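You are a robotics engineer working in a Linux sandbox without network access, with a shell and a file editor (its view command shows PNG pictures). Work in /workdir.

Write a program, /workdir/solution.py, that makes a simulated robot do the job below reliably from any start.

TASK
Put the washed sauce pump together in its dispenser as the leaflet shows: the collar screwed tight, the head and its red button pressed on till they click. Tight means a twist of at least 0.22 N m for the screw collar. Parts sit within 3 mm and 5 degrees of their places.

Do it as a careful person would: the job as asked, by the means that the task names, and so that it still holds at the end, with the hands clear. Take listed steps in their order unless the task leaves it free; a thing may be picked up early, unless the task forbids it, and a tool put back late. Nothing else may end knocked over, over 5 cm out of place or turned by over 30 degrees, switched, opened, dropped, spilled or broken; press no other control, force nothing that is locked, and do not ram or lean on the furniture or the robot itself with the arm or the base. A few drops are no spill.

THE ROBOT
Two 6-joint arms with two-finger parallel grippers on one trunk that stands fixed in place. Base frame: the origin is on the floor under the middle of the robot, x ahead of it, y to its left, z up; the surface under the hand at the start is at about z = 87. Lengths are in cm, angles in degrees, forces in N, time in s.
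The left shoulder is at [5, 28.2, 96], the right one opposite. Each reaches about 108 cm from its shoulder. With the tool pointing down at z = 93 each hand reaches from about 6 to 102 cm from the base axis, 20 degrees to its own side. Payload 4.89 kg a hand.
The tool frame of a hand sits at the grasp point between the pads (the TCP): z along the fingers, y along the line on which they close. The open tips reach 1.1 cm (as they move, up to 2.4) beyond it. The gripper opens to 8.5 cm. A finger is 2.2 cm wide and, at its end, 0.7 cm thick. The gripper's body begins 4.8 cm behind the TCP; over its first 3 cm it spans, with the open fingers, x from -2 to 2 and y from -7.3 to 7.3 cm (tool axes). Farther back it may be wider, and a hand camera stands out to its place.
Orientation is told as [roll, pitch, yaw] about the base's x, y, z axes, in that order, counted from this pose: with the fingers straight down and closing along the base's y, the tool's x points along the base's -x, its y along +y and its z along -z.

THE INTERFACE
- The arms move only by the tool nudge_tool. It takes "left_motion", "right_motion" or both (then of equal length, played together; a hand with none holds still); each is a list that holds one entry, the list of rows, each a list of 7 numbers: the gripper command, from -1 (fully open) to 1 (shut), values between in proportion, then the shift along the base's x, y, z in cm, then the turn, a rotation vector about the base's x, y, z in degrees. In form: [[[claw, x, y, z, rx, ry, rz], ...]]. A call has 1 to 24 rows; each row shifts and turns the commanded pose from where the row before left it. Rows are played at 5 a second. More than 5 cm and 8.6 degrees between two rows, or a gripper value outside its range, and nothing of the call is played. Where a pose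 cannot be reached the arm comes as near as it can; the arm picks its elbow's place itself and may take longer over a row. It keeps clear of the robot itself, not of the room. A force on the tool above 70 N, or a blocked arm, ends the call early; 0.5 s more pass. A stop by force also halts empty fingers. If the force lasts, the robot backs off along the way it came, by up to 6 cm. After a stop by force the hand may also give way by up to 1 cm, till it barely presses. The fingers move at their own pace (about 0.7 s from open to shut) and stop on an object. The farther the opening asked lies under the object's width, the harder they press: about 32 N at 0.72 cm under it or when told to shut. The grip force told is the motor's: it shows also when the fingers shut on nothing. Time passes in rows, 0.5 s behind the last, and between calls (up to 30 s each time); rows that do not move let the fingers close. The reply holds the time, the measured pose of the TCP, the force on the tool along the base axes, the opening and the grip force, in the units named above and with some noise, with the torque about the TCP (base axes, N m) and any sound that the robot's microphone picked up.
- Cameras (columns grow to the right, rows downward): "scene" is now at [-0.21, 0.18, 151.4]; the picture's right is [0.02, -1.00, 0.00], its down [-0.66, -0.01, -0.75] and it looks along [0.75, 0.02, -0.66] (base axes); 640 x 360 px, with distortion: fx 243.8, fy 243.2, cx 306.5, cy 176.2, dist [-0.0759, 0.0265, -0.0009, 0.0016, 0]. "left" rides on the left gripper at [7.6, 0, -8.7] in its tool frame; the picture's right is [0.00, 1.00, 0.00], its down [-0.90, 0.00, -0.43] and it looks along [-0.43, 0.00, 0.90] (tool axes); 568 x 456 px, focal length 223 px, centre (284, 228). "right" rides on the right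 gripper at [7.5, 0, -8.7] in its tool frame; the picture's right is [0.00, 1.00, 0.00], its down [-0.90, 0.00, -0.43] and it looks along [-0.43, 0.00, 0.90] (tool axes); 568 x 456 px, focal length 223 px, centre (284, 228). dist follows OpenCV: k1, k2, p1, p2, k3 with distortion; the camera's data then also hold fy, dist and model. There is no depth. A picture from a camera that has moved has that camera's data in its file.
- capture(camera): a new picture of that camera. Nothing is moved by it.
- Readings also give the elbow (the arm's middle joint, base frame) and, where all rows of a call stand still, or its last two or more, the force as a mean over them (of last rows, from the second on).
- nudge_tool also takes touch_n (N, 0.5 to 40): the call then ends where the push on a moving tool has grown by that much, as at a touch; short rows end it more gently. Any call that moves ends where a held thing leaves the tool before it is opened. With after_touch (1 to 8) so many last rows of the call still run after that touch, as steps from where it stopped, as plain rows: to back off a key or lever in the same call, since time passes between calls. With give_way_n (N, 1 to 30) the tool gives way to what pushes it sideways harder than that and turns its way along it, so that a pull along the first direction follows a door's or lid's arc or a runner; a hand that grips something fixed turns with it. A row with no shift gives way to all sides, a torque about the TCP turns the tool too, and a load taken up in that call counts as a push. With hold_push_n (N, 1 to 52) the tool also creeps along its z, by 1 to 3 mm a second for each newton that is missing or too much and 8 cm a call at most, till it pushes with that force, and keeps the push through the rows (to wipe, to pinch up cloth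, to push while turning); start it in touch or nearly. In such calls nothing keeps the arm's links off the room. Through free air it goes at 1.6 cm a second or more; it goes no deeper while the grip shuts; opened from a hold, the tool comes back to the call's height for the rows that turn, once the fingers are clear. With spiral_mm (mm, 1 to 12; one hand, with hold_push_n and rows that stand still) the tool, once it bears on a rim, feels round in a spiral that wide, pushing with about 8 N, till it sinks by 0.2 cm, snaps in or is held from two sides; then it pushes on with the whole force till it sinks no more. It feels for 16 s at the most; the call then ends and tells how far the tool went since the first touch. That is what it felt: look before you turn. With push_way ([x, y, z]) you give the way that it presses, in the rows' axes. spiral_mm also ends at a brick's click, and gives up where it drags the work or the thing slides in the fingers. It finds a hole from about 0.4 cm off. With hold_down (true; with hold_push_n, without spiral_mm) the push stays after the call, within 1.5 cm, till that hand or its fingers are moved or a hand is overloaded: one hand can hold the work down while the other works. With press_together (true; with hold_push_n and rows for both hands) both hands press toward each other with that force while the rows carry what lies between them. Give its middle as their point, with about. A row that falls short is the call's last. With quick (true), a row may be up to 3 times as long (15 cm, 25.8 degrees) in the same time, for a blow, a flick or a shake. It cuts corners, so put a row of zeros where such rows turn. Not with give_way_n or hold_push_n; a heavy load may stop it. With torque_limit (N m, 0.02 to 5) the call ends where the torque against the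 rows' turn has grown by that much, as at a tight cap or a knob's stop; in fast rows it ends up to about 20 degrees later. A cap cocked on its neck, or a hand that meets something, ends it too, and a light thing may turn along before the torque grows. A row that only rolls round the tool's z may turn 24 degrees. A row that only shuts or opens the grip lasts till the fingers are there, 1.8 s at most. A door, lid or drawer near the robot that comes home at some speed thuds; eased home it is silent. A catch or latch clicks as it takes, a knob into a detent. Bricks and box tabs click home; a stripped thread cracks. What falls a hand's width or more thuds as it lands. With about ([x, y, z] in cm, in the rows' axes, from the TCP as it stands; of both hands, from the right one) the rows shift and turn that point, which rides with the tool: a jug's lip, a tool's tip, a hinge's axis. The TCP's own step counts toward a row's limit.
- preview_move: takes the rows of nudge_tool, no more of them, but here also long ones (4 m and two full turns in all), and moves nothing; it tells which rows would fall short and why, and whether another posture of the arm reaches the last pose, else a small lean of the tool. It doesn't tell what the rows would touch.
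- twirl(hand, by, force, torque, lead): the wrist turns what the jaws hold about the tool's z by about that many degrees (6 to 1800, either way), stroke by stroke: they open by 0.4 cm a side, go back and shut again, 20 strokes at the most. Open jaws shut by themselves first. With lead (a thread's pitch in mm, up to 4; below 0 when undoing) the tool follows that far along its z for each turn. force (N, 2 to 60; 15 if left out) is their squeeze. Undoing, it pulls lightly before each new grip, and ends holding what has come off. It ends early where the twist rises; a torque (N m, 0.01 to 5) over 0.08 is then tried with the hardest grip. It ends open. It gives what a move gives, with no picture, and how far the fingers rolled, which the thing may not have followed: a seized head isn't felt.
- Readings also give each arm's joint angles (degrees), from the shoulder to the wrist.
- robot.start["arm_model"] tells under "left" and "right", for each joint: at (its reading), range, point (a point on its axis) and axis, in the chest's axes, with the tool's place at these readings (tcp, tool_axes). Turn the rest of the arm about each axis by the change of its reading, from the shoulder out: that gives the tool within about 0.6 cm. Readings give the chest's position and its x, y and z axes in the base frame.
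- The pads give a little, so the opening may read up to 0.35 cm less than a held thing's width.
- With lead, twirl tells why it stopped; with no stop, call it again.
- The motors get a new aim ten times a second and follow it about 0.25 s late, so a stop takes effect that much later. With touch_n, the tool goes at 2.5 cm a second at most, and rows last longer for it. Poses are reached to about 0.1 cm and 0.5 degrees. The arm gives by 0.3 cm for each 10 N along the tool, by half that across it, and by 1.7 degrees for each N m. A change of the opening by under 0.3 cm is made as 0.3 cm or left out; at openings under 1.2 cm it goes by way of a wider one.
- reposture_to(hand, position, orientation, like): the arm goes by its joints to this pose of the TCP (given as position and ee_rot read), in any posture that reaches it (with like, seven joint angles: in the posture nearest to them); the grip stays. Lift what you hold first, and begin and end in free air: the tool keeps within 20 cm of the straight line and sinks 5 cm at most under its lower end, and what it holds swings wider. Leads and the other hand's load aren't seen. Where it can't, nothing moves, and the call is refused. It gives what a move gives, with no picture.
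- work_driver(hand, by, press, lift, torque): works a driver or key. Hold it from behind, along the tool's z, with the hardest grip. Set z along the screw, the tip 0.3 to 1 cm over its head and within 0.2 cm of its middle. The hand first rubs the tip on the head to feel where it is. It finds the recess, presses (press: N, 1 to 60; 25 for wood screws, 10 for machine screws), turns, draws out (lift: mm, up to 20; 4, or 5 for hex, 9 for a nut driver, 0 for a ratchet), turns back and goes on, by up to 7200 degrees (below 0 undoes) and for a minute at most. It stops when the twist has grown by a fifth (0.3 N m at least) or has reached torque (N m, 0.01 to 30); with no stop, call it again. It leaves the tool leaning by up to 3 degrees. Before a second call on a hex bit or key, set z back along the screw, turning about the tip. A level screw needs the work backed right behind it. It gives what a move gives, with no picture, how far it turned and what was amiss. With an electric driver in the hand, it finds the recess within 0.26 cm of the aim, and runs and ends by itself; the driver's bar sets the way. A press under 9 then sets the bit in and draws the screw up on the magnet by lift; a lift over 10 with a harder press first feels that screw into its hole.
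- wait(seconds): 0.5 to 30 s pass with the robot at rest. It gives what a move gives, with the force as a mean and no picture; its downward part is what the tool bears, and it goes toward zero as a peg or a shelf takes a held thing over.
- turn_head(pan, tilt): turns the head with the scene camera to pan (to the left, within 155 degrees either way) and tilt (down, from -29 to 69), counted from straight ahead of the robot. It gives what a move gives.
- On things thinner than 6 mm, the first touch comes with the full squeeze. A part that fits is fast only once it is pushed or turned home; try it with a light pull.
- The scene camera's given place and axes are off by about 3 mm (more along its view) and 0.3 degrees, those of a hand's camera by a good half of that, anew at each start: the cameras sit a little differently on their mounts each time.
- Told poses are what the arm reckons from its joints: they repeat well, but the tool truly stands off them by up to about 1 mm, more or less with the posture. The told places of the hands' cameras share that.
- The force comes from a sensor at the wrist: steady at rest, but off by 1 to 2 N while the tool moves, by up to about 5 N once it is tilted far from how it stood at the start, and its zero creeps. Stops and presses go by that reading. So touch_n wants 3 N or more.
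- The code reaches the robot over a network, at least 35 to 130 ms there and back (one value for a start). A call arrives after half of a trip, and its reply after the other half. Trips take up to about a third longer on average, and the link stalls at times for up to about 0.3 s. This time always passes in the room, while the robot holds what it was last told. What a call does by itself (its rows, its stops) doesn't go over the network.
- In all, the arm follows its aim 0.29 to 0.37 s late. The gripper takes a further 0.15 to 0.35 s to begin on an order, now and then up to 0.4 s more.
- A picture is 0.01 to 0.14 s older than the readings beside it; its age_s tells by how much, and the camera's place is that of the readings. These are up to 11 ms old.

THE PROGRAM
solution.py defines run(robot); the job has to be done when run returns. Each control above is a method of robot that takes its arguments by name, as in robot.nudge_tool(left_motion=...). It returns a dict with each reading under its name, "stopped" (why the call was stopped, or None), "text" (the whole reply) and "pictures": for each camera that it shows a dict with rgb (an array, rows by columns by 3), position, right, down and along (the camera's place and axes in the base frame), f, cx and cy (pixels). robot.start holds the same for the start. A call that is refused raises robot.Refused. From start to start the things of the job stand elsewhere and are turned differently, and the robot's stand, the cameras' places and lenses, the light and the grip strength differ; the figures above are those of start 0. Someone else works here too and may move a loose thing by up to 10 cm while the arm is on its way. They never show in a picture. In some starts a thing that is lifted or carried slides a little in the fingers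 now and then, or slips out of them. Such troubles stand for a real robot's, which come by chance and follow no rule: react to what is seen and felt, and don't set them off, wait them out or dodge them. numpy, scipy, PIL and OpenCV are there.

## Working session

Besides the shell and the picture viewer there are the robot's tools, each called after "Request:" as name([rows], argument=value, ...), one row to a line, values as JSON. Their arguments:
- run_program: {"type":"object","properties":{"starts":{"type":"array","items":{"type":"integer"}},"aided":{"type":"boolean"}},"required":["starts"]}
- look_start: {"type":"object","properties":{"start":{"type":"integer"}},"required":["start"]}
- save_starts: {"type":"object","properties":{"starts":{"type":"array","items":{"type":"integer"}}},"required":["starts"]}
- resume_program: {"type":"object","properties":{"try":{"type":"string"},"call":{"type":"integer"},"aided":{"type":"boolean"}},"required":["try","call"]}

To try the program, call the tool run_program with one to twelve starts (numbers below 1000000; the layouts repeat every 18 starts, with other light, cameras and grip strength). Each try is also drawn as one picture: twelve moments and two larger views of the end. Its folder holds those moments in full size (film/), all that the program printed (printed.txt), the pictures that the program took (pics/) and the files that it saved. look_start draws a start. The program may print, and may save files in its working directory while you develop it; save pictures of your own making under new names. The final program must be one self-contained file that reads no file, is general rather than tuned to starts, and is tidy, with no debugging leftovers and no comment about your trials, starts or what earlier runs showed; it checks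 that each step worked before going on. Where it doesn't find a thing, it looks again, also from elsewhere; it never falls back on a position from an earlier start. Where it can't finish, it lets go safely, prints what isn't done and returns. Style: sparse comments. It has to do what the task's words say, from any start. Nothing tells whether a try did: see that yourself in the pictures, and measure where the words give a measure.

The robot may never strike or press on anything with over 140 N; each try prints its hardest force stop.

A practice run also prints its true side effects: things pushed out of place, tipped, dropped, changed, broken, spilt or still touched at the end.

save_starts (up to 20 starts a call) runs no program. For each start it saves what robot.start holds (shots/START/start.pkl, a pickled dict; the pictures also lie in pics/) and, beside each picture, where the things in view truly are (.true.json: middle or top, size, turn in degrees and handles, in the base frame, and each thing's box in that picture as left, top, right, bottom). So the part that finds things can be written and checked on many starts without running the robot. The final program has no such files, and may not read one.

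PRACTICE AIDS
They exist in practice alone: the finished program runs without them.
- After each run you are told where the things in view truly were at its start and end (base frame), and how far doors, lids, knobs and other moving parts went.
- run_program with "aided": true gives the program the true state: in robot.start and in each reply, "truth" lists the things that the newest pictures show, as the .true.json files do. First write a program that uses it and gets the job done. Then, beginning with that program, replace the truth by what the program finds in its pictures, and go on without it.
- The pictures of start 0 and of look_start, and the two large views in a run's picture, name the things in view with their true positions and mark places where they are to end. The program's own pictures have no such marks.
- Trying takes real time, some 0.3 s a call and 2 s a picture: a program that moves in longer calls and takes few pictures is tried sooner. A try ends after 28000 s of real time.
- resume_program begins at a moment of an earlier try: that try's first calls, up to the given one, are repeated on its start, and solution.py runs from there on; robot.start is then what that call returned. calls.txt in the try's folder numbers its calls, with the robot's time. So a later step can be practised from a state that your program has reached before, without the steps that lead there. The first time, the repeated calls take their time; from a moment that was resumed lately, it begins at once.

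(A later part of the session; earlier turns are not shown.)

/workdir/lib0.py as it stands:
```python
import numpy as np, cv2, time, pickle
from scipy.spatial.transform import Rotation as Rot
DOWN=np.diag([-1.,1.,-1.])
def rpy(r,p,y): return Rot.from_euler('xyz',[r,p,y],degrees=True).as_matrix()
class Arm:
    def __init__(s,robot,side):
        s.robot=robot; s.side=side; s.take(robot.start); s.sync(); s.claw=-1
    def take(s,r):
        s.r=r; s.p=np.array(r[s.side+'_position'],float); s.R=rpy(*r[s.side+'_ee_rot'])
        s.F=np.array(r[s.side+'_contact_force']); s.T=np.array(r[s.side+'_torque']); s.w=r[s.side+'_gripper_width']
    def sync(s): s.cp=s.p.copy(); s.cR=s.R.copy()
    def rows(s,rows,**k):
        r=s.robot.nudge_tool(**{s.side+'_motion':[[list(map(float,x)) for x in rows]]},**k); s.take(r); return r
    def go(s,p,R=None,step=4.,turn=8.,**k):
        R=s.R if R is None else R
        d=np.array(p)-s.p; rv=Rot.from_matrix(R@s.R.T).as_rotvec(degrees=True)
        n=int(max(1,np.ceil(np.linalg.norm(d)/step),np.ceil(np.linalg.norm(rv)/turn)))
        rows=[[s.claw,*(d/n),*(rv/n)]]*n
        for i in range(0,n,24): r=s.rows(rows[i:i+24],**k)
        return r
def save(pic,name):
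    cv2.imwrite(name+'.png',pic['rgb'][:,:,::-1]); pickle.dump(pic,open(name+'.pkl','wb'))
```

```bash
cd /workdir; cat > tab3.py <<'E'
import json,glob,pickle,collections,sys
for s in map(int,sys.argv[1:]):
    T={}
    for f in glob.glob(f'shots/{s}/pics/*.true.json'):
        for t in json.load(open(f))['things']: T[t['name']]=t
    st=pickle.load(open(f'shots/{s}/start.pkl','rb'))
    print(s,st['left_position'],' '.join('%s(%.1f,%.1f,%.1f|%d,%d)'%(n.split()[-1],*T[n]['centre'],T[n]['yaw'],T[n]['tilt']) for n in sorted(T) if 'size' in T[n] and 'sanit' not in n))
E
python3 tab3.py 0 18 36 1 19 5 23 41 6 24 42 60 7 25 12 30
```

```text
0 [49.95, 25.45, 118.42] bush(83.4,4.6,87.9|83,0) gasket(66.5,20.5,88.7|-90,0) ring(71.1,-29.7,87.6|-162,0) barrel(75.9,5.9,92.7|170,0) head(82.2,-15.4,88.8|86,29) plunger(75.0,-9.5,92.5|-90,0) button(57.3,15.7,88.5|-125,0) spring(83.3,18.2,88.0|93,90) dispenser(66.0,4.5,93.4|-90,0) board(69.0,4.5,88.6|-90,0) collar(64.9,-12.1,90.1|171,0) ball(55.6,25.8,87.8|91,0)
18 [51.59, 22.0, 114.62] bush(83.4,4.6,87.9|83,0) gasket(66.5,20.5,88.7|-90,0) ring(71.1,-29.7,87.6|-162,0) barrel(75.9,5.9,92.7|170,0) head(82.2,-15.4,88.8|86,29) plunger(75.0,-9.5,92.5|-90,0) button(57.3,15.7,88.5|-125,0) spring(83.3,18.2,88.0|93,90) dispenser(66.0,4.5,93.4|-90,0) board(69.0,4.5,88.6|-90,0) collar(64.9,-12.1,90.1|171,0) ball(55.6,25.8,87.8|91,0)
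36 [49.75, 25.77, 124.41] bush(83.4,4.6,87.9|83,0) gasket(66.5,20.5,88.7|-90,0) ring(71.1,-29.7,87.6|-162,0) barrel(75.9,5.9,92.7|170,0) head(82.2,-15.4,88.8|86,29) plunger(75.0,-9.5,92.5|-90,0) button(57.3,15.7,88.5|-125,0) spring(83.3,18.2,88.0|93,90) dispenser(66.0,4.5,93.4|-90,0) collar(64.9,-12.1,90.1|171,0) ball(55.6,25.8,87.8|91,0)
1 [45.23, 14.16, 121.09] bush(70.4,-9.9,88.7|-169,0) gasket(56.5,15.5,88.7|-90,0) ring(74.5,-27.1,87.6|-102,0) barrel(65.0,15.5,92.7|-90,0) head(65.0,-23.7,89.7|-90,0) plunger(65.0,-14.5,92.5|-90,0) button(46.3,1.6,88.2|103,25) spring(73.4,22.9,88.0|90,90) dispenser(56.0,-0.5,93.4|-90,0) board(59.0,-0.5,88.6|-90,0) collar(56.5,-19.3,90.1|-90,0) plug(81.0,-55.5,88.8|-180,0) ball(50.3,14.0,88.6|-154,0)
19 [45.68, 12.79, 118.46] bush(70.4,-9.9,88.7|-169,0) gasket(56.5,15.5,88.7|-90,0) ring(74.5,-27.1,87.6|-102,0) barrel(65.0,15.5,92.7|-90,0) head(65.0,-23.7,89.7|-90,0) plunger(65.0,-14.5,92.5|-90,0) button(46.3,1.6,88.2|103,25) spring(73.4,22.9,88.0|89,90) dispenser(56.0,-0.5,93.4|-90,0) board(59.0,-0.5,88.6|-90,0) collar(56.5,-19.3,90.1|-90,0) plug(81.0,-55.5,88.8|180,0) ball(50.3,14.0,88.6|-155,0)
5 [46.16, 11.07, 116.37] bush(89.9,-7.6,87.9|-78,180) gasket(71.5,5.5,88.7|-90,0) ring(66.4,-34.9,88.4|-177,0) barrel(77.7,2.9,92.7|-99,0) head(80.0,-33.7,89.7|-90,0) plunger(80.0,-24.5,92.5|-90,0) button(62.6,-0.9,88.5|-119,0) spring(59.7,5.8,88.0|-90,90) dispenser(71.0,-10.5,93.4|-90,0) collar(68.4,-28.6,90.1|82,0) ball(63.3,14.5,88.6|-42,0)
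23 [53.74, 16.01, 116.97] bush(89.9,-7.6,87.9|-78,180) gasket(71.5,5.5,88.7|-90,0) ring(66.4,-34.9,88.4|-177,0) barrel(77.7,2.9,92.7|-99,0) head(80.0,-33.7,89.7|-90,0) plunger(80.0,-24.5,92.5|-90,0) button(62.6,-0.9,88.5|-119,0) spring(59.7,5.8,88.0|-90,90) dispenser(71.0,-10.5,93.4|-90,0) board(74.0,-10.5,88.6|-90,0) collar(68.4,-28.6,90.1|82,0) ball(63.3,14.5,88.6|-42,0)
41 [45.8, 12.38, 118.44] bush(89.8,-7.6,87.9|-78,180) gasket(71.5,5.5,88.7|-90,0) ring(66.4,-34.9,88.4|-177,0) barrel(77.7,2.9,92.7|-99,0) head(80.0,-33.7,89.7|-90,0) plunger(80.0,-24.5,92.5|-90,0) button(62.6,-0.9,88.5|-119,0) spring(59.7,5.8,88.0|-90,90) dispenser(71.0,-10.5,93.4|-90,0) collar(68.4,-28.6,90.1|82,0) ball(63.3,14.5,88.6|-42,0)
6 [50.83, 23.58, 115.76] bush(82.1,-10.6,88.3|98,52) gasket(66.5,20.5,88.7|-90,0) ring(57.7,-25.2,88.1|108,29) barrel(75.0,20.5,92.7|-90,0) head(57.9,-14.0,89.3|165,0) plunger(75.0,-9.5,92.5|-90,0) button(60.5,14.5,88.5|-90,0) spring(69.2,29.2,90.0|93,0) dispenser(66.0,4.5,93.4|-90,0) board(69.0,4.5,88.6|-90,0) collar(77.0,9.3,90.1|-97,0) ball(81.9,23.6,87.8|-90,0)
24 [44.71, 15.84, 124.45] bush(82.1,-10.6,88.3|98,52) gasket(66.5,20.5,88.7|-90,0) ring(57.8,-25.2,88.1|108,29) barrel(75.0,20.5,92.7|-90,0) head(57.9,-13.9,89.3|165,0) plunger(75.0,-9.5,92.5|-90,0) button(60.5,14.5,88.5|-90,0) spring(69.2,29.2,90.0|93,0) dispenser(66.0,4.5,93.4|-90,0) collar(77.0,9.3,90.1|-97,0) ball(81.9,23.6,87.8|-89,0)
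42 [55.33, 26.44, 115.32] bush(82.1,-10.6,88.3|98,52) gasket(66.5,20.5,88.7|-90,0) ring(57.7,-25.2,88.1|108,29) barrel(75.0,20.5,92.7|-90,0) head(57.9,-14.0,89.3|165,0) plunger(75.0,-9.5,92.5|-90,0) button(60.5,14.5,88.5|-90,0) spring(69.2,29.2,90.0|93,0) dispenser(66.0,4.5,93.4|-90,0) leaflet(94.3,15.7,100.3|-89,0) board(69.0,4.5,88.6|-90,0) collar(77.0,9.3,90.1|-97,0) ball(81.9,23.6,87.8|-90,0)
60 [42.92, 20.2, 123.46] bush(82.1,-10.6,88.3|98,52) gasket(66.5,20.5,88.7|-90,0) ring(57.7,-25.2,88.1|108,29) barrel(75.0,20.5,92.7|-90,0) head(57.9,-14.0,89.3|165,0) plunger(75.0,-9.5,92.5|-90,0) button(60.5,14.5,88.5|-90,0) spring(69.2,29.2,90.0|93,0) dispenser(66.0,4.5,93.4|-90,0) collar(77.0,9.3,90.1|-97,0) ball(81.9,23.6,87.8|-90,0)
7 [46.54, 8.91, 116.45] bush(69.5,-5.1,88.7|-18,0) gasket(56.5,5.5,88.7|-90,0) ring(71.5,-36.5,88.2|13,36) barrel(63.2,2.8,92.7|105,0) head(49.4,-22.7,89.3|103,0) plunger(65.0,-24.5,92.5|-90,0) button(46.5,-5.2,88.3|62,28) spring(48.9,2.5,90.0|-112,0) dispenser(56.0,-10.5,93.4|-90,0) board(59.0,-10.5,88.6|-90,0) collar(74.8,-29.2,89.3|-168,0) ball(57.4,16.6,88.6|-31,0)
25 [46.65, 8.79, 119.6] bush(69.5,-5.1,88.7|-18,0) gasket(56.5,5.5,88.7|-90,0) ring(71.5,-36.5,88.2|13,36) barrel(63.2,2.8,92.7|105,0) head(49.4,-22.7,89.3|103,0) plunger(65.0,-24.5,92.5|-90,0) button(46.5,-5.2,88.3|62,28) spring(48.9,2.5,90.0|-112,0) dispenser(56.0,-10.5,93.4|-90,0) board(59.0,-10.5,88.6|-90,0) collar(74.8,-29.2,89.3|-168,0) ball(57.4,16.6,88.6|-31,0)
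12 [55.48, 22.25, 116.07] bush(67.7,-4.5,88.7|23,0) gasket(56.5,20.5,88.7|-90,0) ring(63.3,-29.7,87.6|45,0) barrel(65.0,20.5,92.7|-90,0) head(47.1,-10.1,89.3|126,0) plunger(65.0,-9.5,92.5|-90,0) button(66.7,14.0,88.5|-132,0) spring(62.3,29.5,90.0|-164,0) dispenser(56.0,4.5,93.4|-90,0) leaflet(84.7,15.2,100.3|-84,0) board(59.0,4.5,88.6|-90,0) collar(72.0,-12.1,89.9|-173,15) ball(69.5,26.0,88.6|-163,0)
30 [53.22, 17.46, 114.91] bush(67.7,-4.5,88.7|23,0) gasket(56.5,20.5,88.7|-90,0) ring(63.3,-29.8,87.6|45,0) barrel(65.0,20.5,92.7|-90,0) head(47.1,-10.2,89.3|126,0) plunger(65.0,-9.5,92.5|-90,0) button(66.7,14.0,88.5|-132,0) spring(62.3,29.5,90.0|-164,0) dispenser(56.0,4.5,93.4|-90,0) leaflet(84.7,15.1,100.3|-84,0) board(59.0,4.5,88.6|-90,0) collar(72.0,-12.1,89.9|-173,15) ball(69.5,26.0,88.6|-163,0)
```

```bash
cd /workdir; cat lib0.py > solution.py; cat >> solution.py <<'E'
def run(robot):
    L=Arm(robot,'left'); R=Arm(robot,'right')
    T={t['name']:t for t in robot.start['truth']}
    d=np.array(T['sauce dispenser']['centre'])
    k=0
    def shot(A):
        nonlocal k
        r=robot.capture(camera=A.side); save(r['pictures'][A.side],f's{k}'); k+=1
    R.go([45,-45,120])
    for p in [(6,20,103),(14,20,103),(0,12,96),(7.6,0,104)]:
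        L.go([L.p[0],L.p[1],max(L.p[2],p[2])]); L.go([d[0]+p[0],d[1]+p[1],max(L.p[2],p[2])],rpy(0,0,0)); L.go([d[0]+p[0],d[1]+p[1],p[2]]); shot(L)
        L.go([L.p[0],L.p[1],106])
    L.go([d[0]-10,d[1],106],rpy(0,-45,0))
    for p in [(-8,0,97),(-8,18,94),(-8,-18,94)]:
        L.go([d[0]-14,d[1]+p[1],p[2]]);L.go([d[0]+p[0],d[1]+p[1],p[2]]); shot(L); L.go([d[0]-14,d[1]+p[1],p[2]])
    L.go([d[0]-14,d[1],115]); L.go([45,30,120],rpy(0,0,0))
    for p in [(6,-18,103),(14,-18,103)]:
        R.go([d[0]+p[0],d[1]+p[1],108]); R.go([d[0]+p[0],d[1]+p[1],p[2]]); shot(R)
    R.go([45,-30,120])
E
```

```text
(no output)
```

Request:
run_program(starts=[1], aided=true)

```text
start 1: the program ran to its end; ended at 49 s after 43 calls; force stops 0; side effects: none; picture: runs/005_start1/film.png
truly, at the start (base frame, cm): neck gasket middle [56.5, 15.5, 88.7], turned -90.0 degrees; pump barrel middle [65.0, 15.5, 92.7], turned -90.0 degrees; valve ball middle [50.3, 14.0, 88.6], turned -154.0 degrees; return spring middle [73.4, 22.9, 88.0], turned 90.0 degrees; pump plunger middle [65.0, -14.5, 92.5], turned -90.0 degrees; guide bush middle [70.4, -9.9, 88.7], turned -169.0 degrees; portion ring middle [74.5, -27.1, 87.6], turned -102.0 degrees; screw collar middle [56.5, -19.3, 90.1], turned -90.0 degrees; pump head middle [65.0, -23.7, 89.7], turned -90.0 degrees; push button middle [46.3, 1.6, 88.2], turned 103.0 degrees; sanitiser spray trigger middle [76.8, -33.7, 109.5], turned to -0.0 degrees (shut 0.0, open 20.0); sanitiser spray middle [80.0, -35.5, 100.5], turned -30.0 degrees; dish cloth middle [61.0, -54.5, 87.1], its own corners [[49.1, -42.7, 87.4], [49.1, -66.4, 87.2], [73.0, -66.4, 87.1], [73.0, -42.6, 87.3]], 100% lying open; sauce dispenser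 middle [56.0, -0.5, 93.4], turned -90.0 degrees; sauce pump parts board middle [59.0, -0.5, 88.6], turned -90.0 degrees; sink plug middle [81.0, -55.5, 88.8], turned -180.0 degrees
truly, at the end (base frame, cm): neck gasket middle [56.5, 15.5, 88.7], turned -90.0 degrees; pump barrel middle [65.0, 15.5, 92.7], turned -90.0 degrees; valve ball middle [50.3, 14.0, 88.6], turned -154.0 degrees; return spring middle [73.4, 22.9, 88.0], turned 90.0 degrees; pump plunger middle [65.0, -14.5, 92.5], turned -90.0 degrees; guide bush middle [70.4, -9.9, 88.7], turned -169.0 degrees; portion ring middle [74.5, -27.1, 87.6], turned -102.0 degrees; screw collar middle [56.5, -19.3, 90.1], turned -90.0 degrees; pump head middle [65.0, -23.7, 89.7], turned -90.0 degrees; push button middle [46.3, 1.6, 88.2], turned 103.0 degrees; sanitiser spray trigger middle [76.8, -33.7, 109.5], turned to -0.0 degrees (shut 0.0, open 20.0); striped glass cloth middle [86.6, 39.8, 120.9], its own corners [[96.2, 43.3, 118.6], [91.8, 29.4, 119.2], [91.7, 30.2, 121.6], [73.7, 50.9, 122.2]], 25% lying open; sanitiser spray middle [80.0, -35.5, 100.5], turned -30.0 degrees; sauce dispenser middle [56.0, -0.5, 93.4], turned -90.0 degrees; dish cloth middle [61.0, -54.5, 87.1], its own corners [[49.1, -42.7, 87.4], [49.1, -66.4, 87.2], [73.0, -66.4, 87.1], [73.0, -42.6, 87.3]], 100% lying open
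truly, parts that move: sanitiser spray trigger turns from 0 (shut) to 20 (open) degrees: -0 at the start, -0 to -0 on the way, -0 at the end
```

```bash
cd /workdir; cat > mont.py <<'E'
import cv2,sys,numpy as np
# usage: mont.py out cols scale flip [crop x0,y0,x1,y1|-] files...
out,cols,sc,flip,crop=sys.argv[1],int(sys.argv[2]),float(sys.argv[3]),int(sys.argv[4]),sys.argv[5]
ims=[]
for f in sys.argv[6:]:
    im=cv2.imread(f)
    if crop!='-':
        x0,y0,x1,y1=map(int,crop.split(',')); im=im[y0:y1,x0:x1]
    if flip: im=im[::-1,::-1]
    im=cv2.resize(im,None,fx=sc,fy=sc,interpolation=cv2.INTER_CUBIC)
    cv2.putText(im,f.split('/')[-1][:-4],(4,16),0,.55,(0,255,255),1)
    ims.append(im)
h=max(i.shape[0] for i in ims); w=max(i.shape[1] for i in ims)
ims=[cv2.copyMakeBorder(i,0,h-i.shape[0],0,w-i.shape[1],0) for i in ims]
while len(ims)%cols: ims.append(np.zeros_like(ims[0]))
cv2.imwrite(out,np.vstack([np.hstack(ims[i:i+cols]) for i in range(0,len(ims),cols)]))
E
R=runs/005_start1; python3 mont.py v/a.png 2 1.6 1 - $R/s{0,1,2,3}.png;  python3 mont.py v/b.png 2 1.6 1 - $R/s{4,5,6,8}.png
```

```text
(no output)
```

View /workdir/v/a.png

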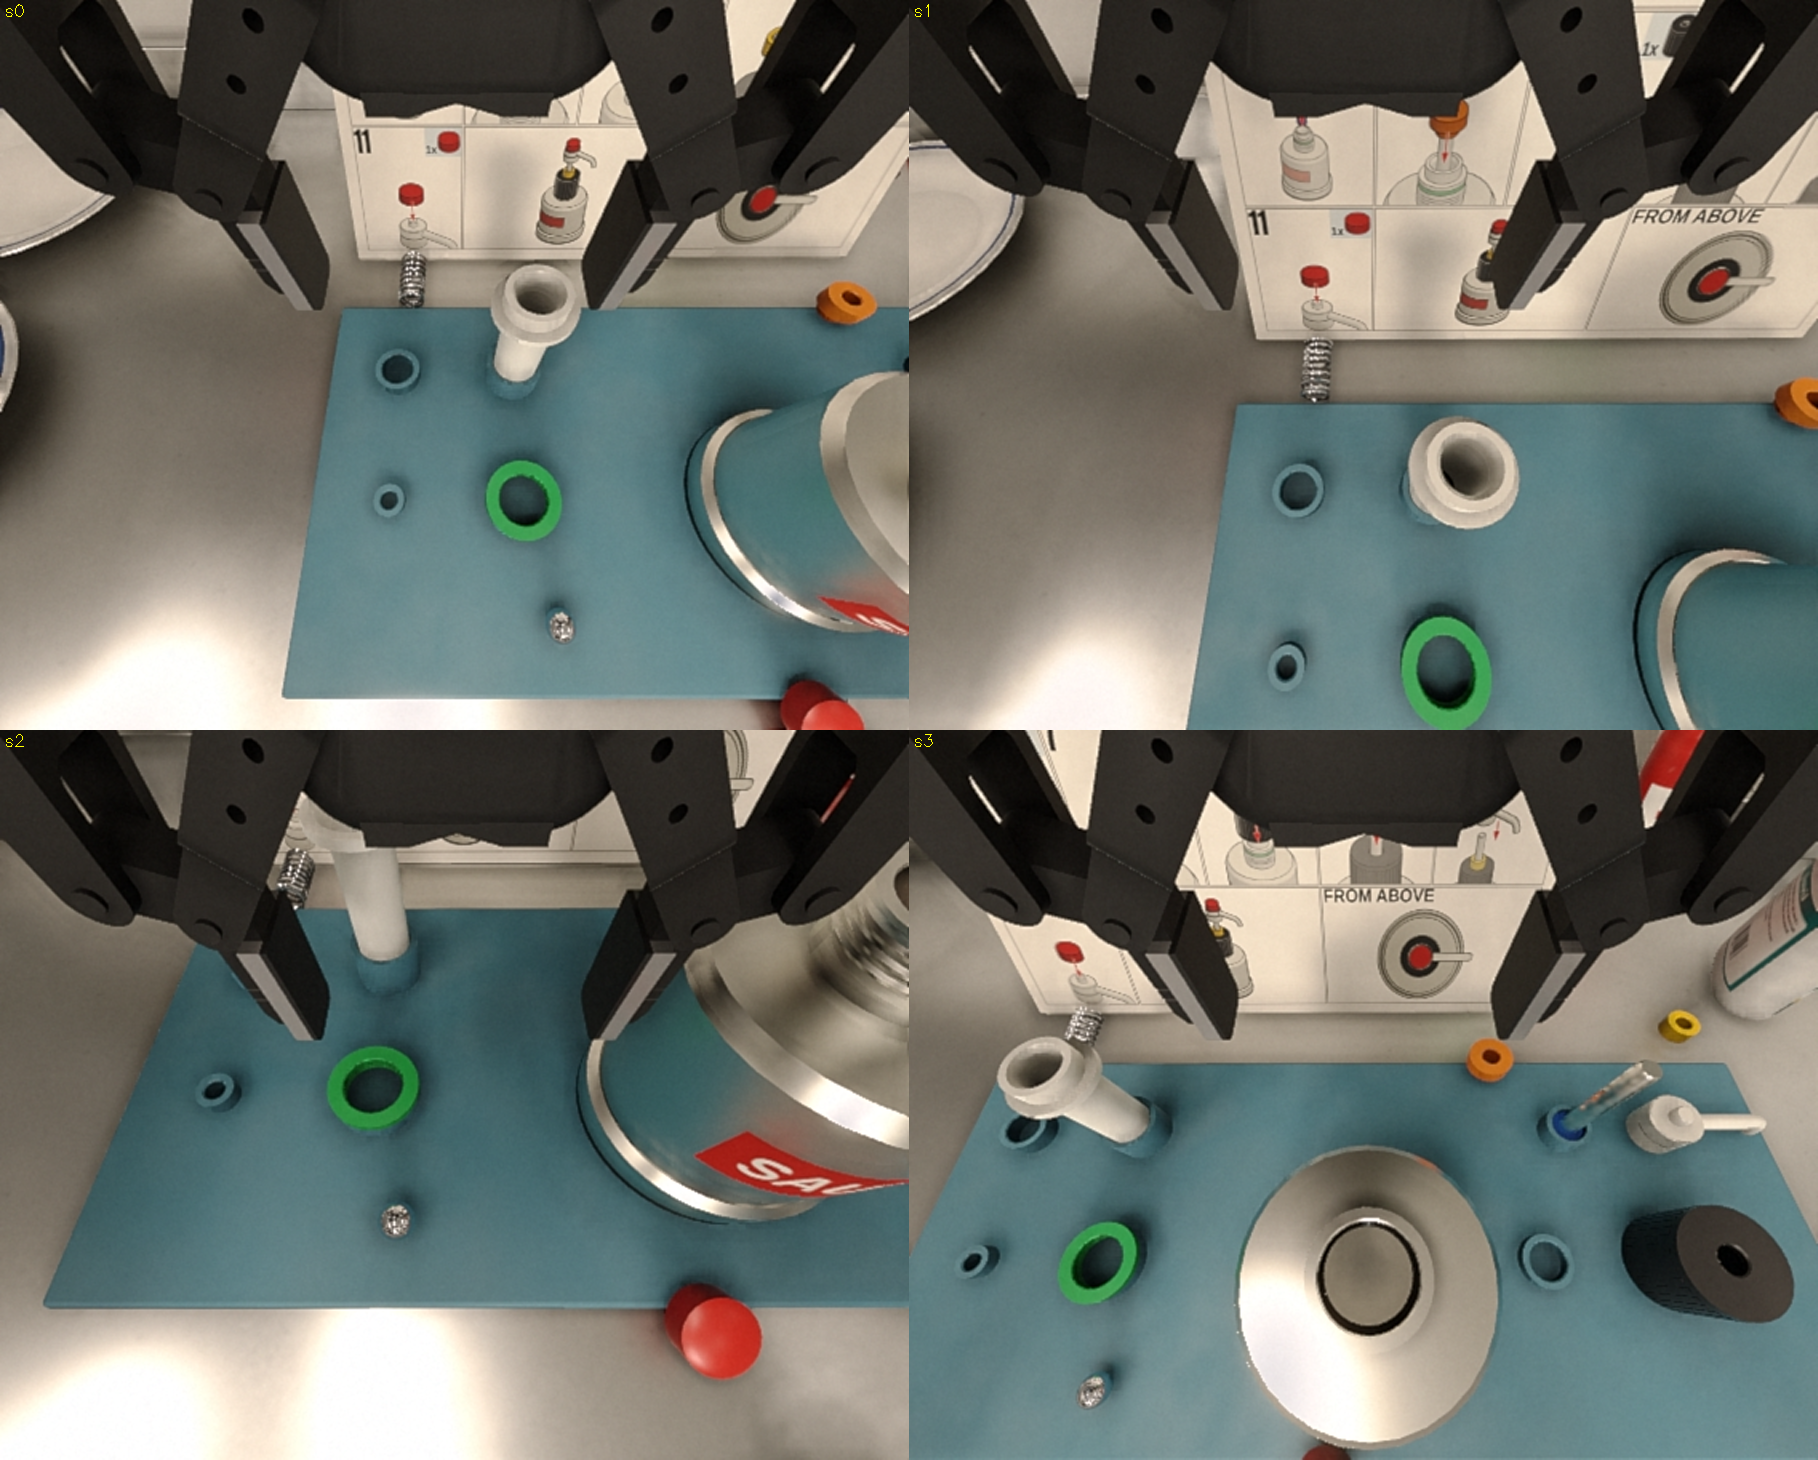

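View /workdir/v/b.png

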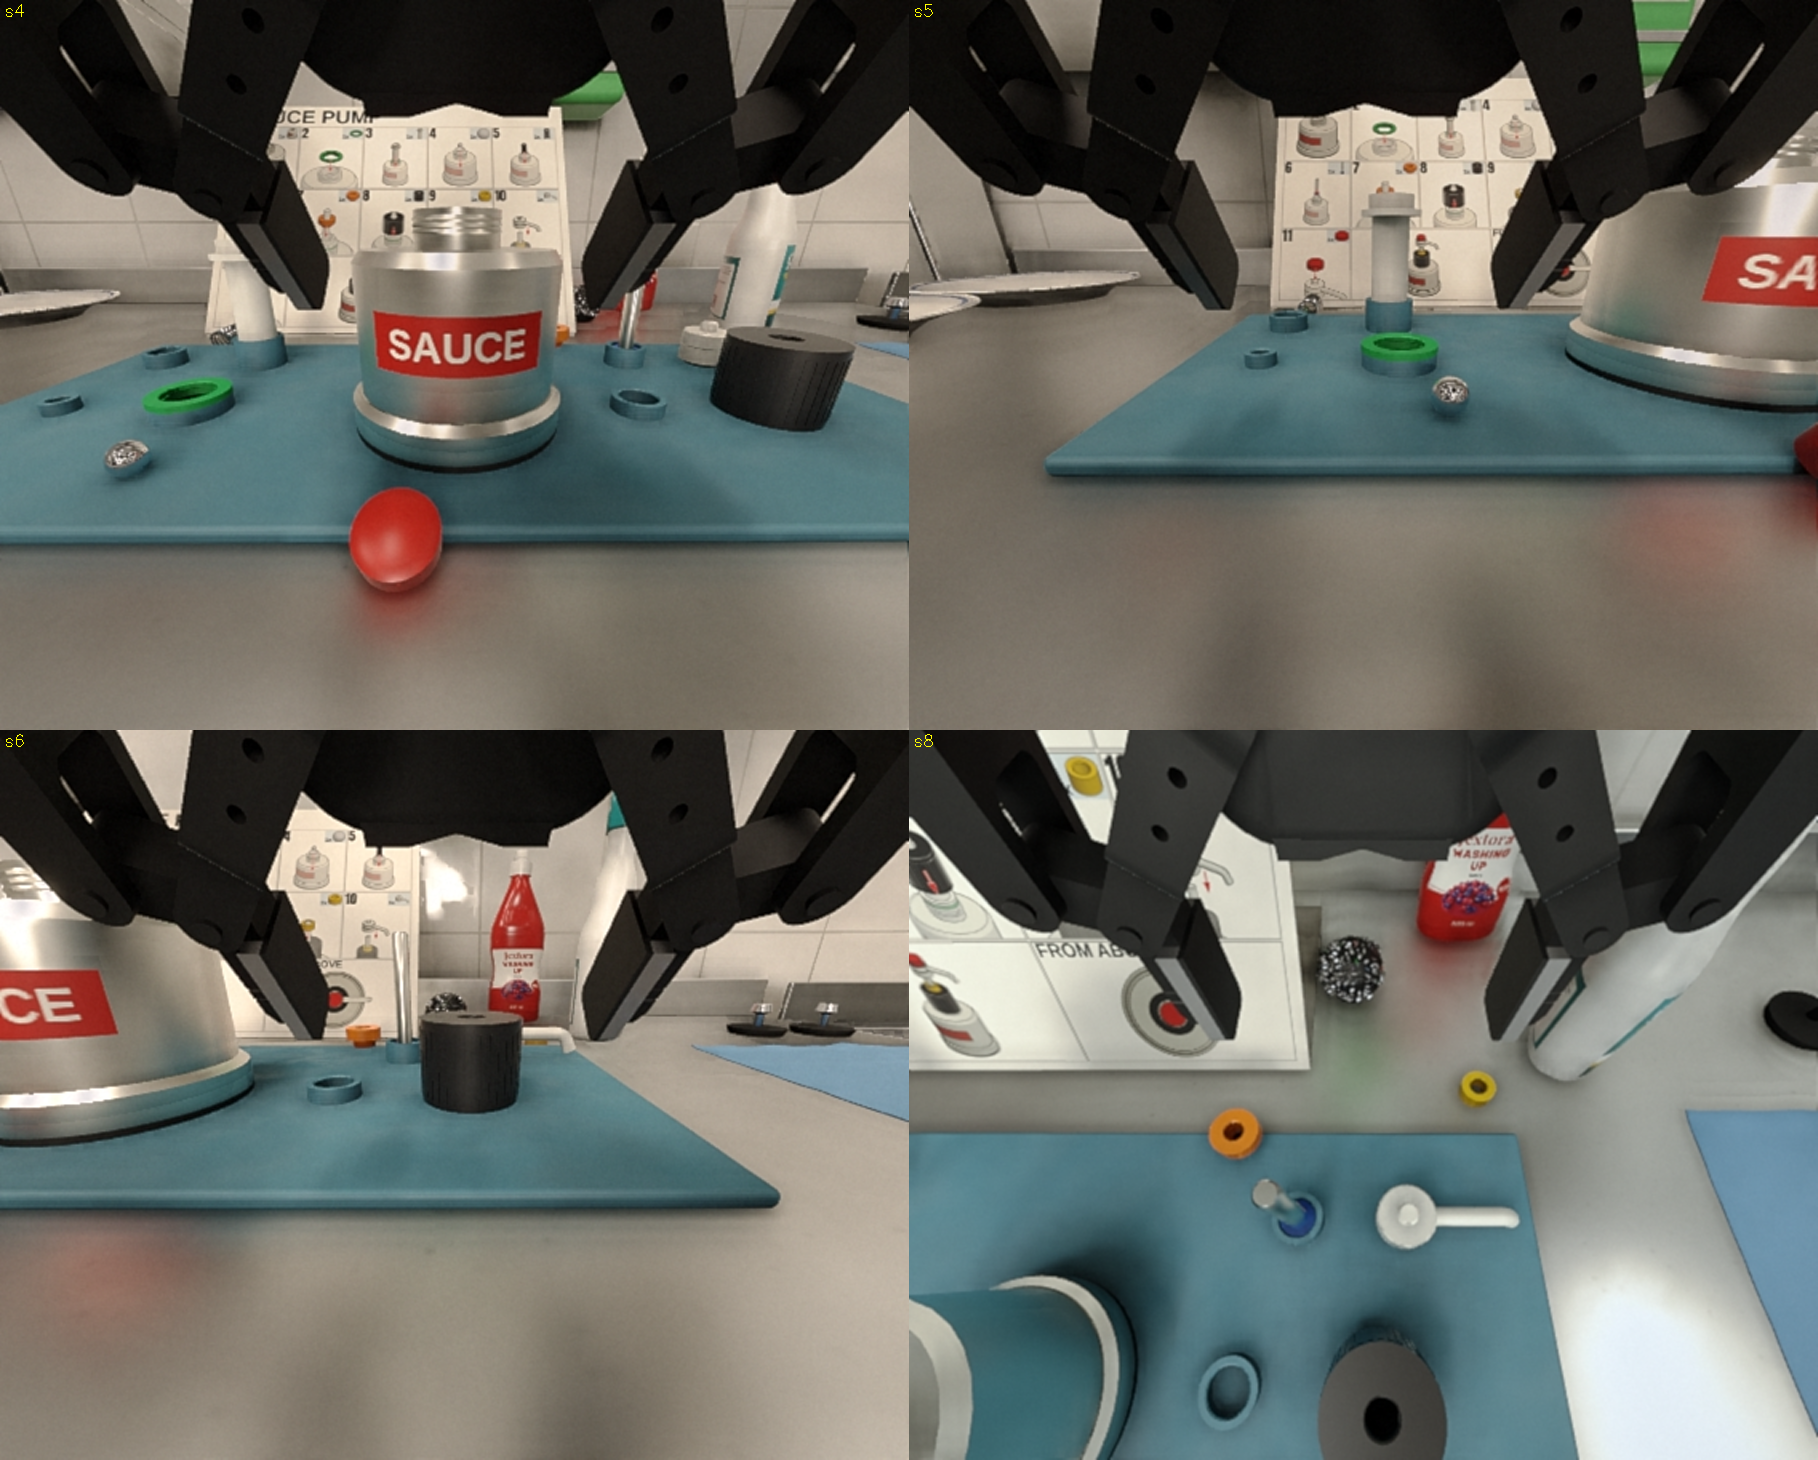

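```bash
cd /workdir; cat >> lib0.py <<'E'
def tip(w): return 1.1+np.sqrt(5.75**2-(w/2-.55)**2)-4.4
def cl(w): return float(np.clip(1-2*w/8.5,-1,1))
def axes(x,z):
    x=np.array(x,float);z=np.array(z,float);z/=np.linalg.norm(z);x=x-z*(x@z);x/=np.linalg.norm(x)
    return np.array([x,np.cross(z,x),z]).T@DOWN
def grip(A,w,n=1):
    A.claw=cl(w); return A.rows([[A.claw,0,0,0,0,0,0]]*n)
E
cat lib0.py > solution.py; cat >> solution.py <<'E'
def run(robot):
    L=Arm(robot,'left'); R=Arm(robot,'right')
    T={t['name']:t for t in robot.start['truth']}
    def shot(A,n):
        r=robot.capture(camera=A.side); save(r['pictures'][A.side],n); 
        pickle.dump({k:v for k,v in L.r.items() if k!='pictures'},open(n+'_r.pkl','wb'))
    for w in (8.5,6,4,2,0):
        L.go([38,15,92]); grip(L,w); L.go([38,15,90.5]); r=L.go([38,15,87],touch_n=3,step=.2); print('tip',w,L.w,L.p,L.F,r['stopped'],87+tip(w))
        L.go([38,15,92])
    L.go([38,15,115])
    R.go([45,-35,120],rpy(0,0,-90)); RO=axes([0,0,1],[0,1,0])
    R.go([42,-25,112],RO); print(R.p,R.r['right_ee_rot'],R.r['right_joint angles'])
    S=np.array([42,5,116.])
    for n,dia,zt,dz,yaw in [('neck gasket',4.4,88.4,0,0),('pump barrel',4.4,96.2,4,0),('valve ball',1.6,88.1,0,0),('pump plunger',1.1,95,4,0),('guide bush',3.2,88.8,0,0),('portion ring',2.5,87.5,0,0),('screw collar',5.5,90.8,1,90),('pump head',3.4,89.3,0,90)]:
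        c=np.array(T[n]['centre']); 
        if n=='pump head': c[1]+=2.65
        s=n.split()[1]
        R.go([42,-45,112],RO)
        grip(L,dia+1.6)
        z=zt+tip(dia)
        L.go([c[0],c[1],112],rpy(0,0,-yaw)); L.go([c[0],c[1],z+2]); L.go([c[0],c[1],z],step=.5); shot(L,s+'_pre')
        r=grip(L,dia-.5); print(n,L.p,L.w,r['left_gripper_force'],L.F)
        L.go([c[0],c[1],z+3],step=1); r=L.go([c[0],c[1],116]); print('  ',L.w,L.F,r['stopped'])
        L.go(S,rpy(0,0,-90)); shot(L,s+'_own')
        R.go(S+[0,-4.5,-2.4-dz-6],RO); shot(R,s+'_side')
        R.go(S+[0,-14,-2.4-6],RO)
        L.go(S,rpy(-75,0,0)@rpy(0,0,-90)); R.go(S+[0,-6-dz*1.7,-7.6-1-dz*.4],RO); shot(R,s+'_under')
        R.go([42,-45,112],RO)
        L.go(S,rpy(0,0,-90)); L.go([c[0],c[1],116],rpy(0,0,-yaw)); L.go([c[0],c[1],z+3]); r=L.go([c[0],c[1],z],step=.5,touch_n=5); print('  ',L.p,L.F,r['stopped'])
        grip(L,dia+1.6); L.go([c[0],c[1],112])
E
```

```text
(no output)
```

Request:
run_program(starts=[1], aided=true)

```text
start 1: the program ran to its end; ended at 365 s after 224 calls; force stops 0; side effects: none; picture: runs/006_start1/film.png
truly, at the start (base frame, cm): neck gasket middle [56.5, 15.5, 88.7], turned -90.0 degrees; pump barrel middle [65.0, 15.5, 92.7], turned -90.0 degrees; valve ball middle [50.3, 14.0, 88.6], turned -154.0 degrees; return spring middle [73.4, 22.9, 88.0], turned 90.0 degrees; pump plunger middle [65.0, -14.5, 92.5], turned -90.0 degrees; guide bush middle [70.4, -9.9, 88.7], turned -169.0 degrees; portion ring middle [74.5, -27.1, 87.6], turned -102.0 degrees; screw collar middle [56.5, -19.3, 90.1], turned -90.0 degrees; pump head middle [65.0, -23.7, 89.7], turned -90.0 degrees; push button middle [46.3, 1.6, 88.2], turned 103.0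 degrees; sanitiser spray trigger middle [76.8, -33.7, 109.5], turned to -0.0 degrees (shut 0.0, open 20.0); sanitiser spray middle [80.0, -35.5, 100.5], turned -30.0 degrees; dish cloth middle [61.0, -54.5, 87.1], its own corners [[49.1, -42.7, 87.4], [49.1, -66.4, 87.2], [73.0, -66.4, 87.1], [73.0, -42.6, 87.3]], 100% lying open; sauce dispenser middle [56.0, -0.5, 93.4], turned -90.0 degrees; sauce pump parts board middle [59.0, -0.5, 88.6], turned -90.0 degrees; sink plug middle [81.0, -55.5, 88.8], turned -180.0 degrees
truly, at the end (base frame, cm): neck gasket middle [56.4, 15.6, 88.7], turned -90.0 degrees; pump barrel middle [65.0, 15.6, 92.7], turned -97.0 degrees; valve ball middle [50.3, 14.0, 88.6], turned -155.0 degrees; return spring middle [73.4, 22.9, 88.0], turned 90.0 degrees; pump plunger middle [65.0, -14.5, 92.5], turned -87.0 degrees; guide bush middle [70.4, -9.9, 88.7], turned -175.0 degrees; portion ring middle [74.5, -27.1, 87.6], turned -102.0 degrees; screw collar middle [56.5, -19.2, 90.1], turned -90.0 degrees; pump head middle [65.0, -23.6, 89.7], turned -90.0 degrees; push button middle [46.3, 1.6, 88.2], turned 104.0 degrees; sanitiser spray trigger middle [76.8, -33.7, 109.5], turned to -0.0 degrees (shut 0.0, open 20.0); sanitiser spray middle [80.0, -35.5, 100.5], turned -30.0 degrees; steel scourer middle [85.0, -17.5, 89.1]; sauce dispenser middle [56.0, -0.5, 93.4], turned -90.0 degrees; sauce pump parts board middle [59.0, -0.5, 88.6], turned -90.0 degrees; washing-up liquid middle [93.0, -27.5, 98.2], turned -90.0 degrees
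truly, parts that move: sanitiser spray trigger turns from 0 (shut) to 20 (open) degrees: -0 at the start, -0 to -0 on the way, -0 at the end; detergent pump head slides from 0 (shut) to 18 (open) mm: -0 at the start, -0 to -0 on the way, -0 at the end
] stopped in row 11 (left hand): the force on the tool changed by as much as was asked; the commanded pose now lies on the row's line, as far along as the tool got 88.90192272145597
tip 4 4.05 [38.01 14.94 89.24] [ 0.3 -0.4  1.3] stopped in row 9 (left hand): the force on the tool changed by as much as was asked; the commanded pose now lies on the row's line, as far along as the tool got 89.26417109729742
tip 2 2.04 [37.94 15.02 89.42] [ 0.  -0.3  1.1] stopped in row 8 (left hand): the force on the tool changed by as much as was asked; the commanded pose now lies on the row's line, as far along as the tool got 89.4323642591866
tip 0 0.0 [38.03 14.99 89.4 ] [-0.7 -0.4  0.6] stopped in row 8 (left hand): the force on the tool changed by as much as was asked; the commanded pose now lies on the row's line, as far along as the tool got 89.42363520850168
[ 41.97 -24.97 112.05] [-102.9, 89.6, 166.9] [-32.8, -2.0, 0.0, 116.8, 24.7, 32.6, 0.2]
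neck gasket [56.48 15.47 90.65] 4.33 17.3 [-0.1 -3.2  0.3]
   3.84 [ 0.2  0.  -1.3] None
   [56.49 15.52 91.37] [ 0.  -0.4  1.5] stopped in row 6 (left hand): the force on the tool changed by as much as was asked; the commanded pose now lies on the row's line, as far along as the tool got
pump barrel [64.97 15.52 98.45] 4.4 20.5 [-0.1  0.2  0.2]
   4.4 [-0.2 -0.7 -0.6] None
   [65.05 15.49 98.62] [-0.7  0.1  0.7] stopped in row 6 (left hand): the force on the tool changed by as much as was asked; the commanded pose now lies on the row's line, as far along as the tool got
valve ball [50.25 14.04 90.56] 1.6 17.8 [-0.3 -0.1 -0.4]
   1.6 [-0.4 -0.3  0.3] None
   [50.33 13.97 90.57] [0.4 0.  0.7] None
pump plunger [ 64.92 -14.52  97.41] 1.2 20.7 [ 0.3 -0.6  0.2]
   1.2 [-0.1  0.1 -0.9] None
   [ 65.   -14.52  97.45] [-0.4 -1.3 -0.8] None
guide bush [70.35 -9.88 91.17] 3.12 20.5 [ 0.3 -0.4  0.1]
   3.12 [-0.7 -0.8  0.1] None
   [70.43 -9.91 91.17] [-0.4  0.1  0.7] stopped in row 7 (left hand): the force on the tool changed by as much as was asked; the commanded pose now lies on the row's line, as far along as the tool got
portion ring [ 71.34 -15.75 103.57] 2.04 0.0 [ 0.   0.2 -0.2]
   2.04 [ 0.3  0.2 -0.4] None
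   [ 67.   -19.69 104.37] [-0.7  0.2  0.2] None
screw collar [ 56.55 -19.35  92.79] 5.47 20.4 [-0.6  0.1 -0.3]
   5.47 [ 0.   0.2 -0.8] None
   [ 56.5  -19.28  92.82] [-0.5 -0.3 -0.6] None
pump head [ 64.98 -21.04  91.58] 3.4 19.5 [-0.2  0.  -0.1]
   3.4 [ 0.2 -0.1 -0.9] None
   [ 64.98 -21.03  91.65] [-0.3  0.1 -0.5] None
```

```bash
cd /workdir; R=runs/006_start1; head -5 $R/printed.txt | cut -c1-60; python3 mont.py v/a.png 4 2 0 170,20,400,250 $R/{gasket,barrel,plunger,bush,collar,head,ball}_side.png $R/{gasket,barrel,plunger,bush,collar,head}_under.png;  python3 mont.py v/b.png 4 2 1 170,150,400,380 $R/{gasket,barrel,ball,plunger,bush,collar,head}_own.png
```

```text
tip 8.5 8.53 [38.03 14.99 88.11] [-0.3  0.3  1.4] stopped in
tip 6 6.03 [38.03 14.98 88.88] [-0.2 -0.5  1.4] stopped in r
tip 4 4.05 [38.01 14.94 89.24] [ 0.3 -0.4  1.3] stopped in r
tip 2 2.04 [37.94 15.02 89.42] [ 0.  -0.3  1.1] stopped in r
tip 0 0.0 [38.03 14.99 89.4 ] [-0.7 -0.4  0.6] stopped in ro
```

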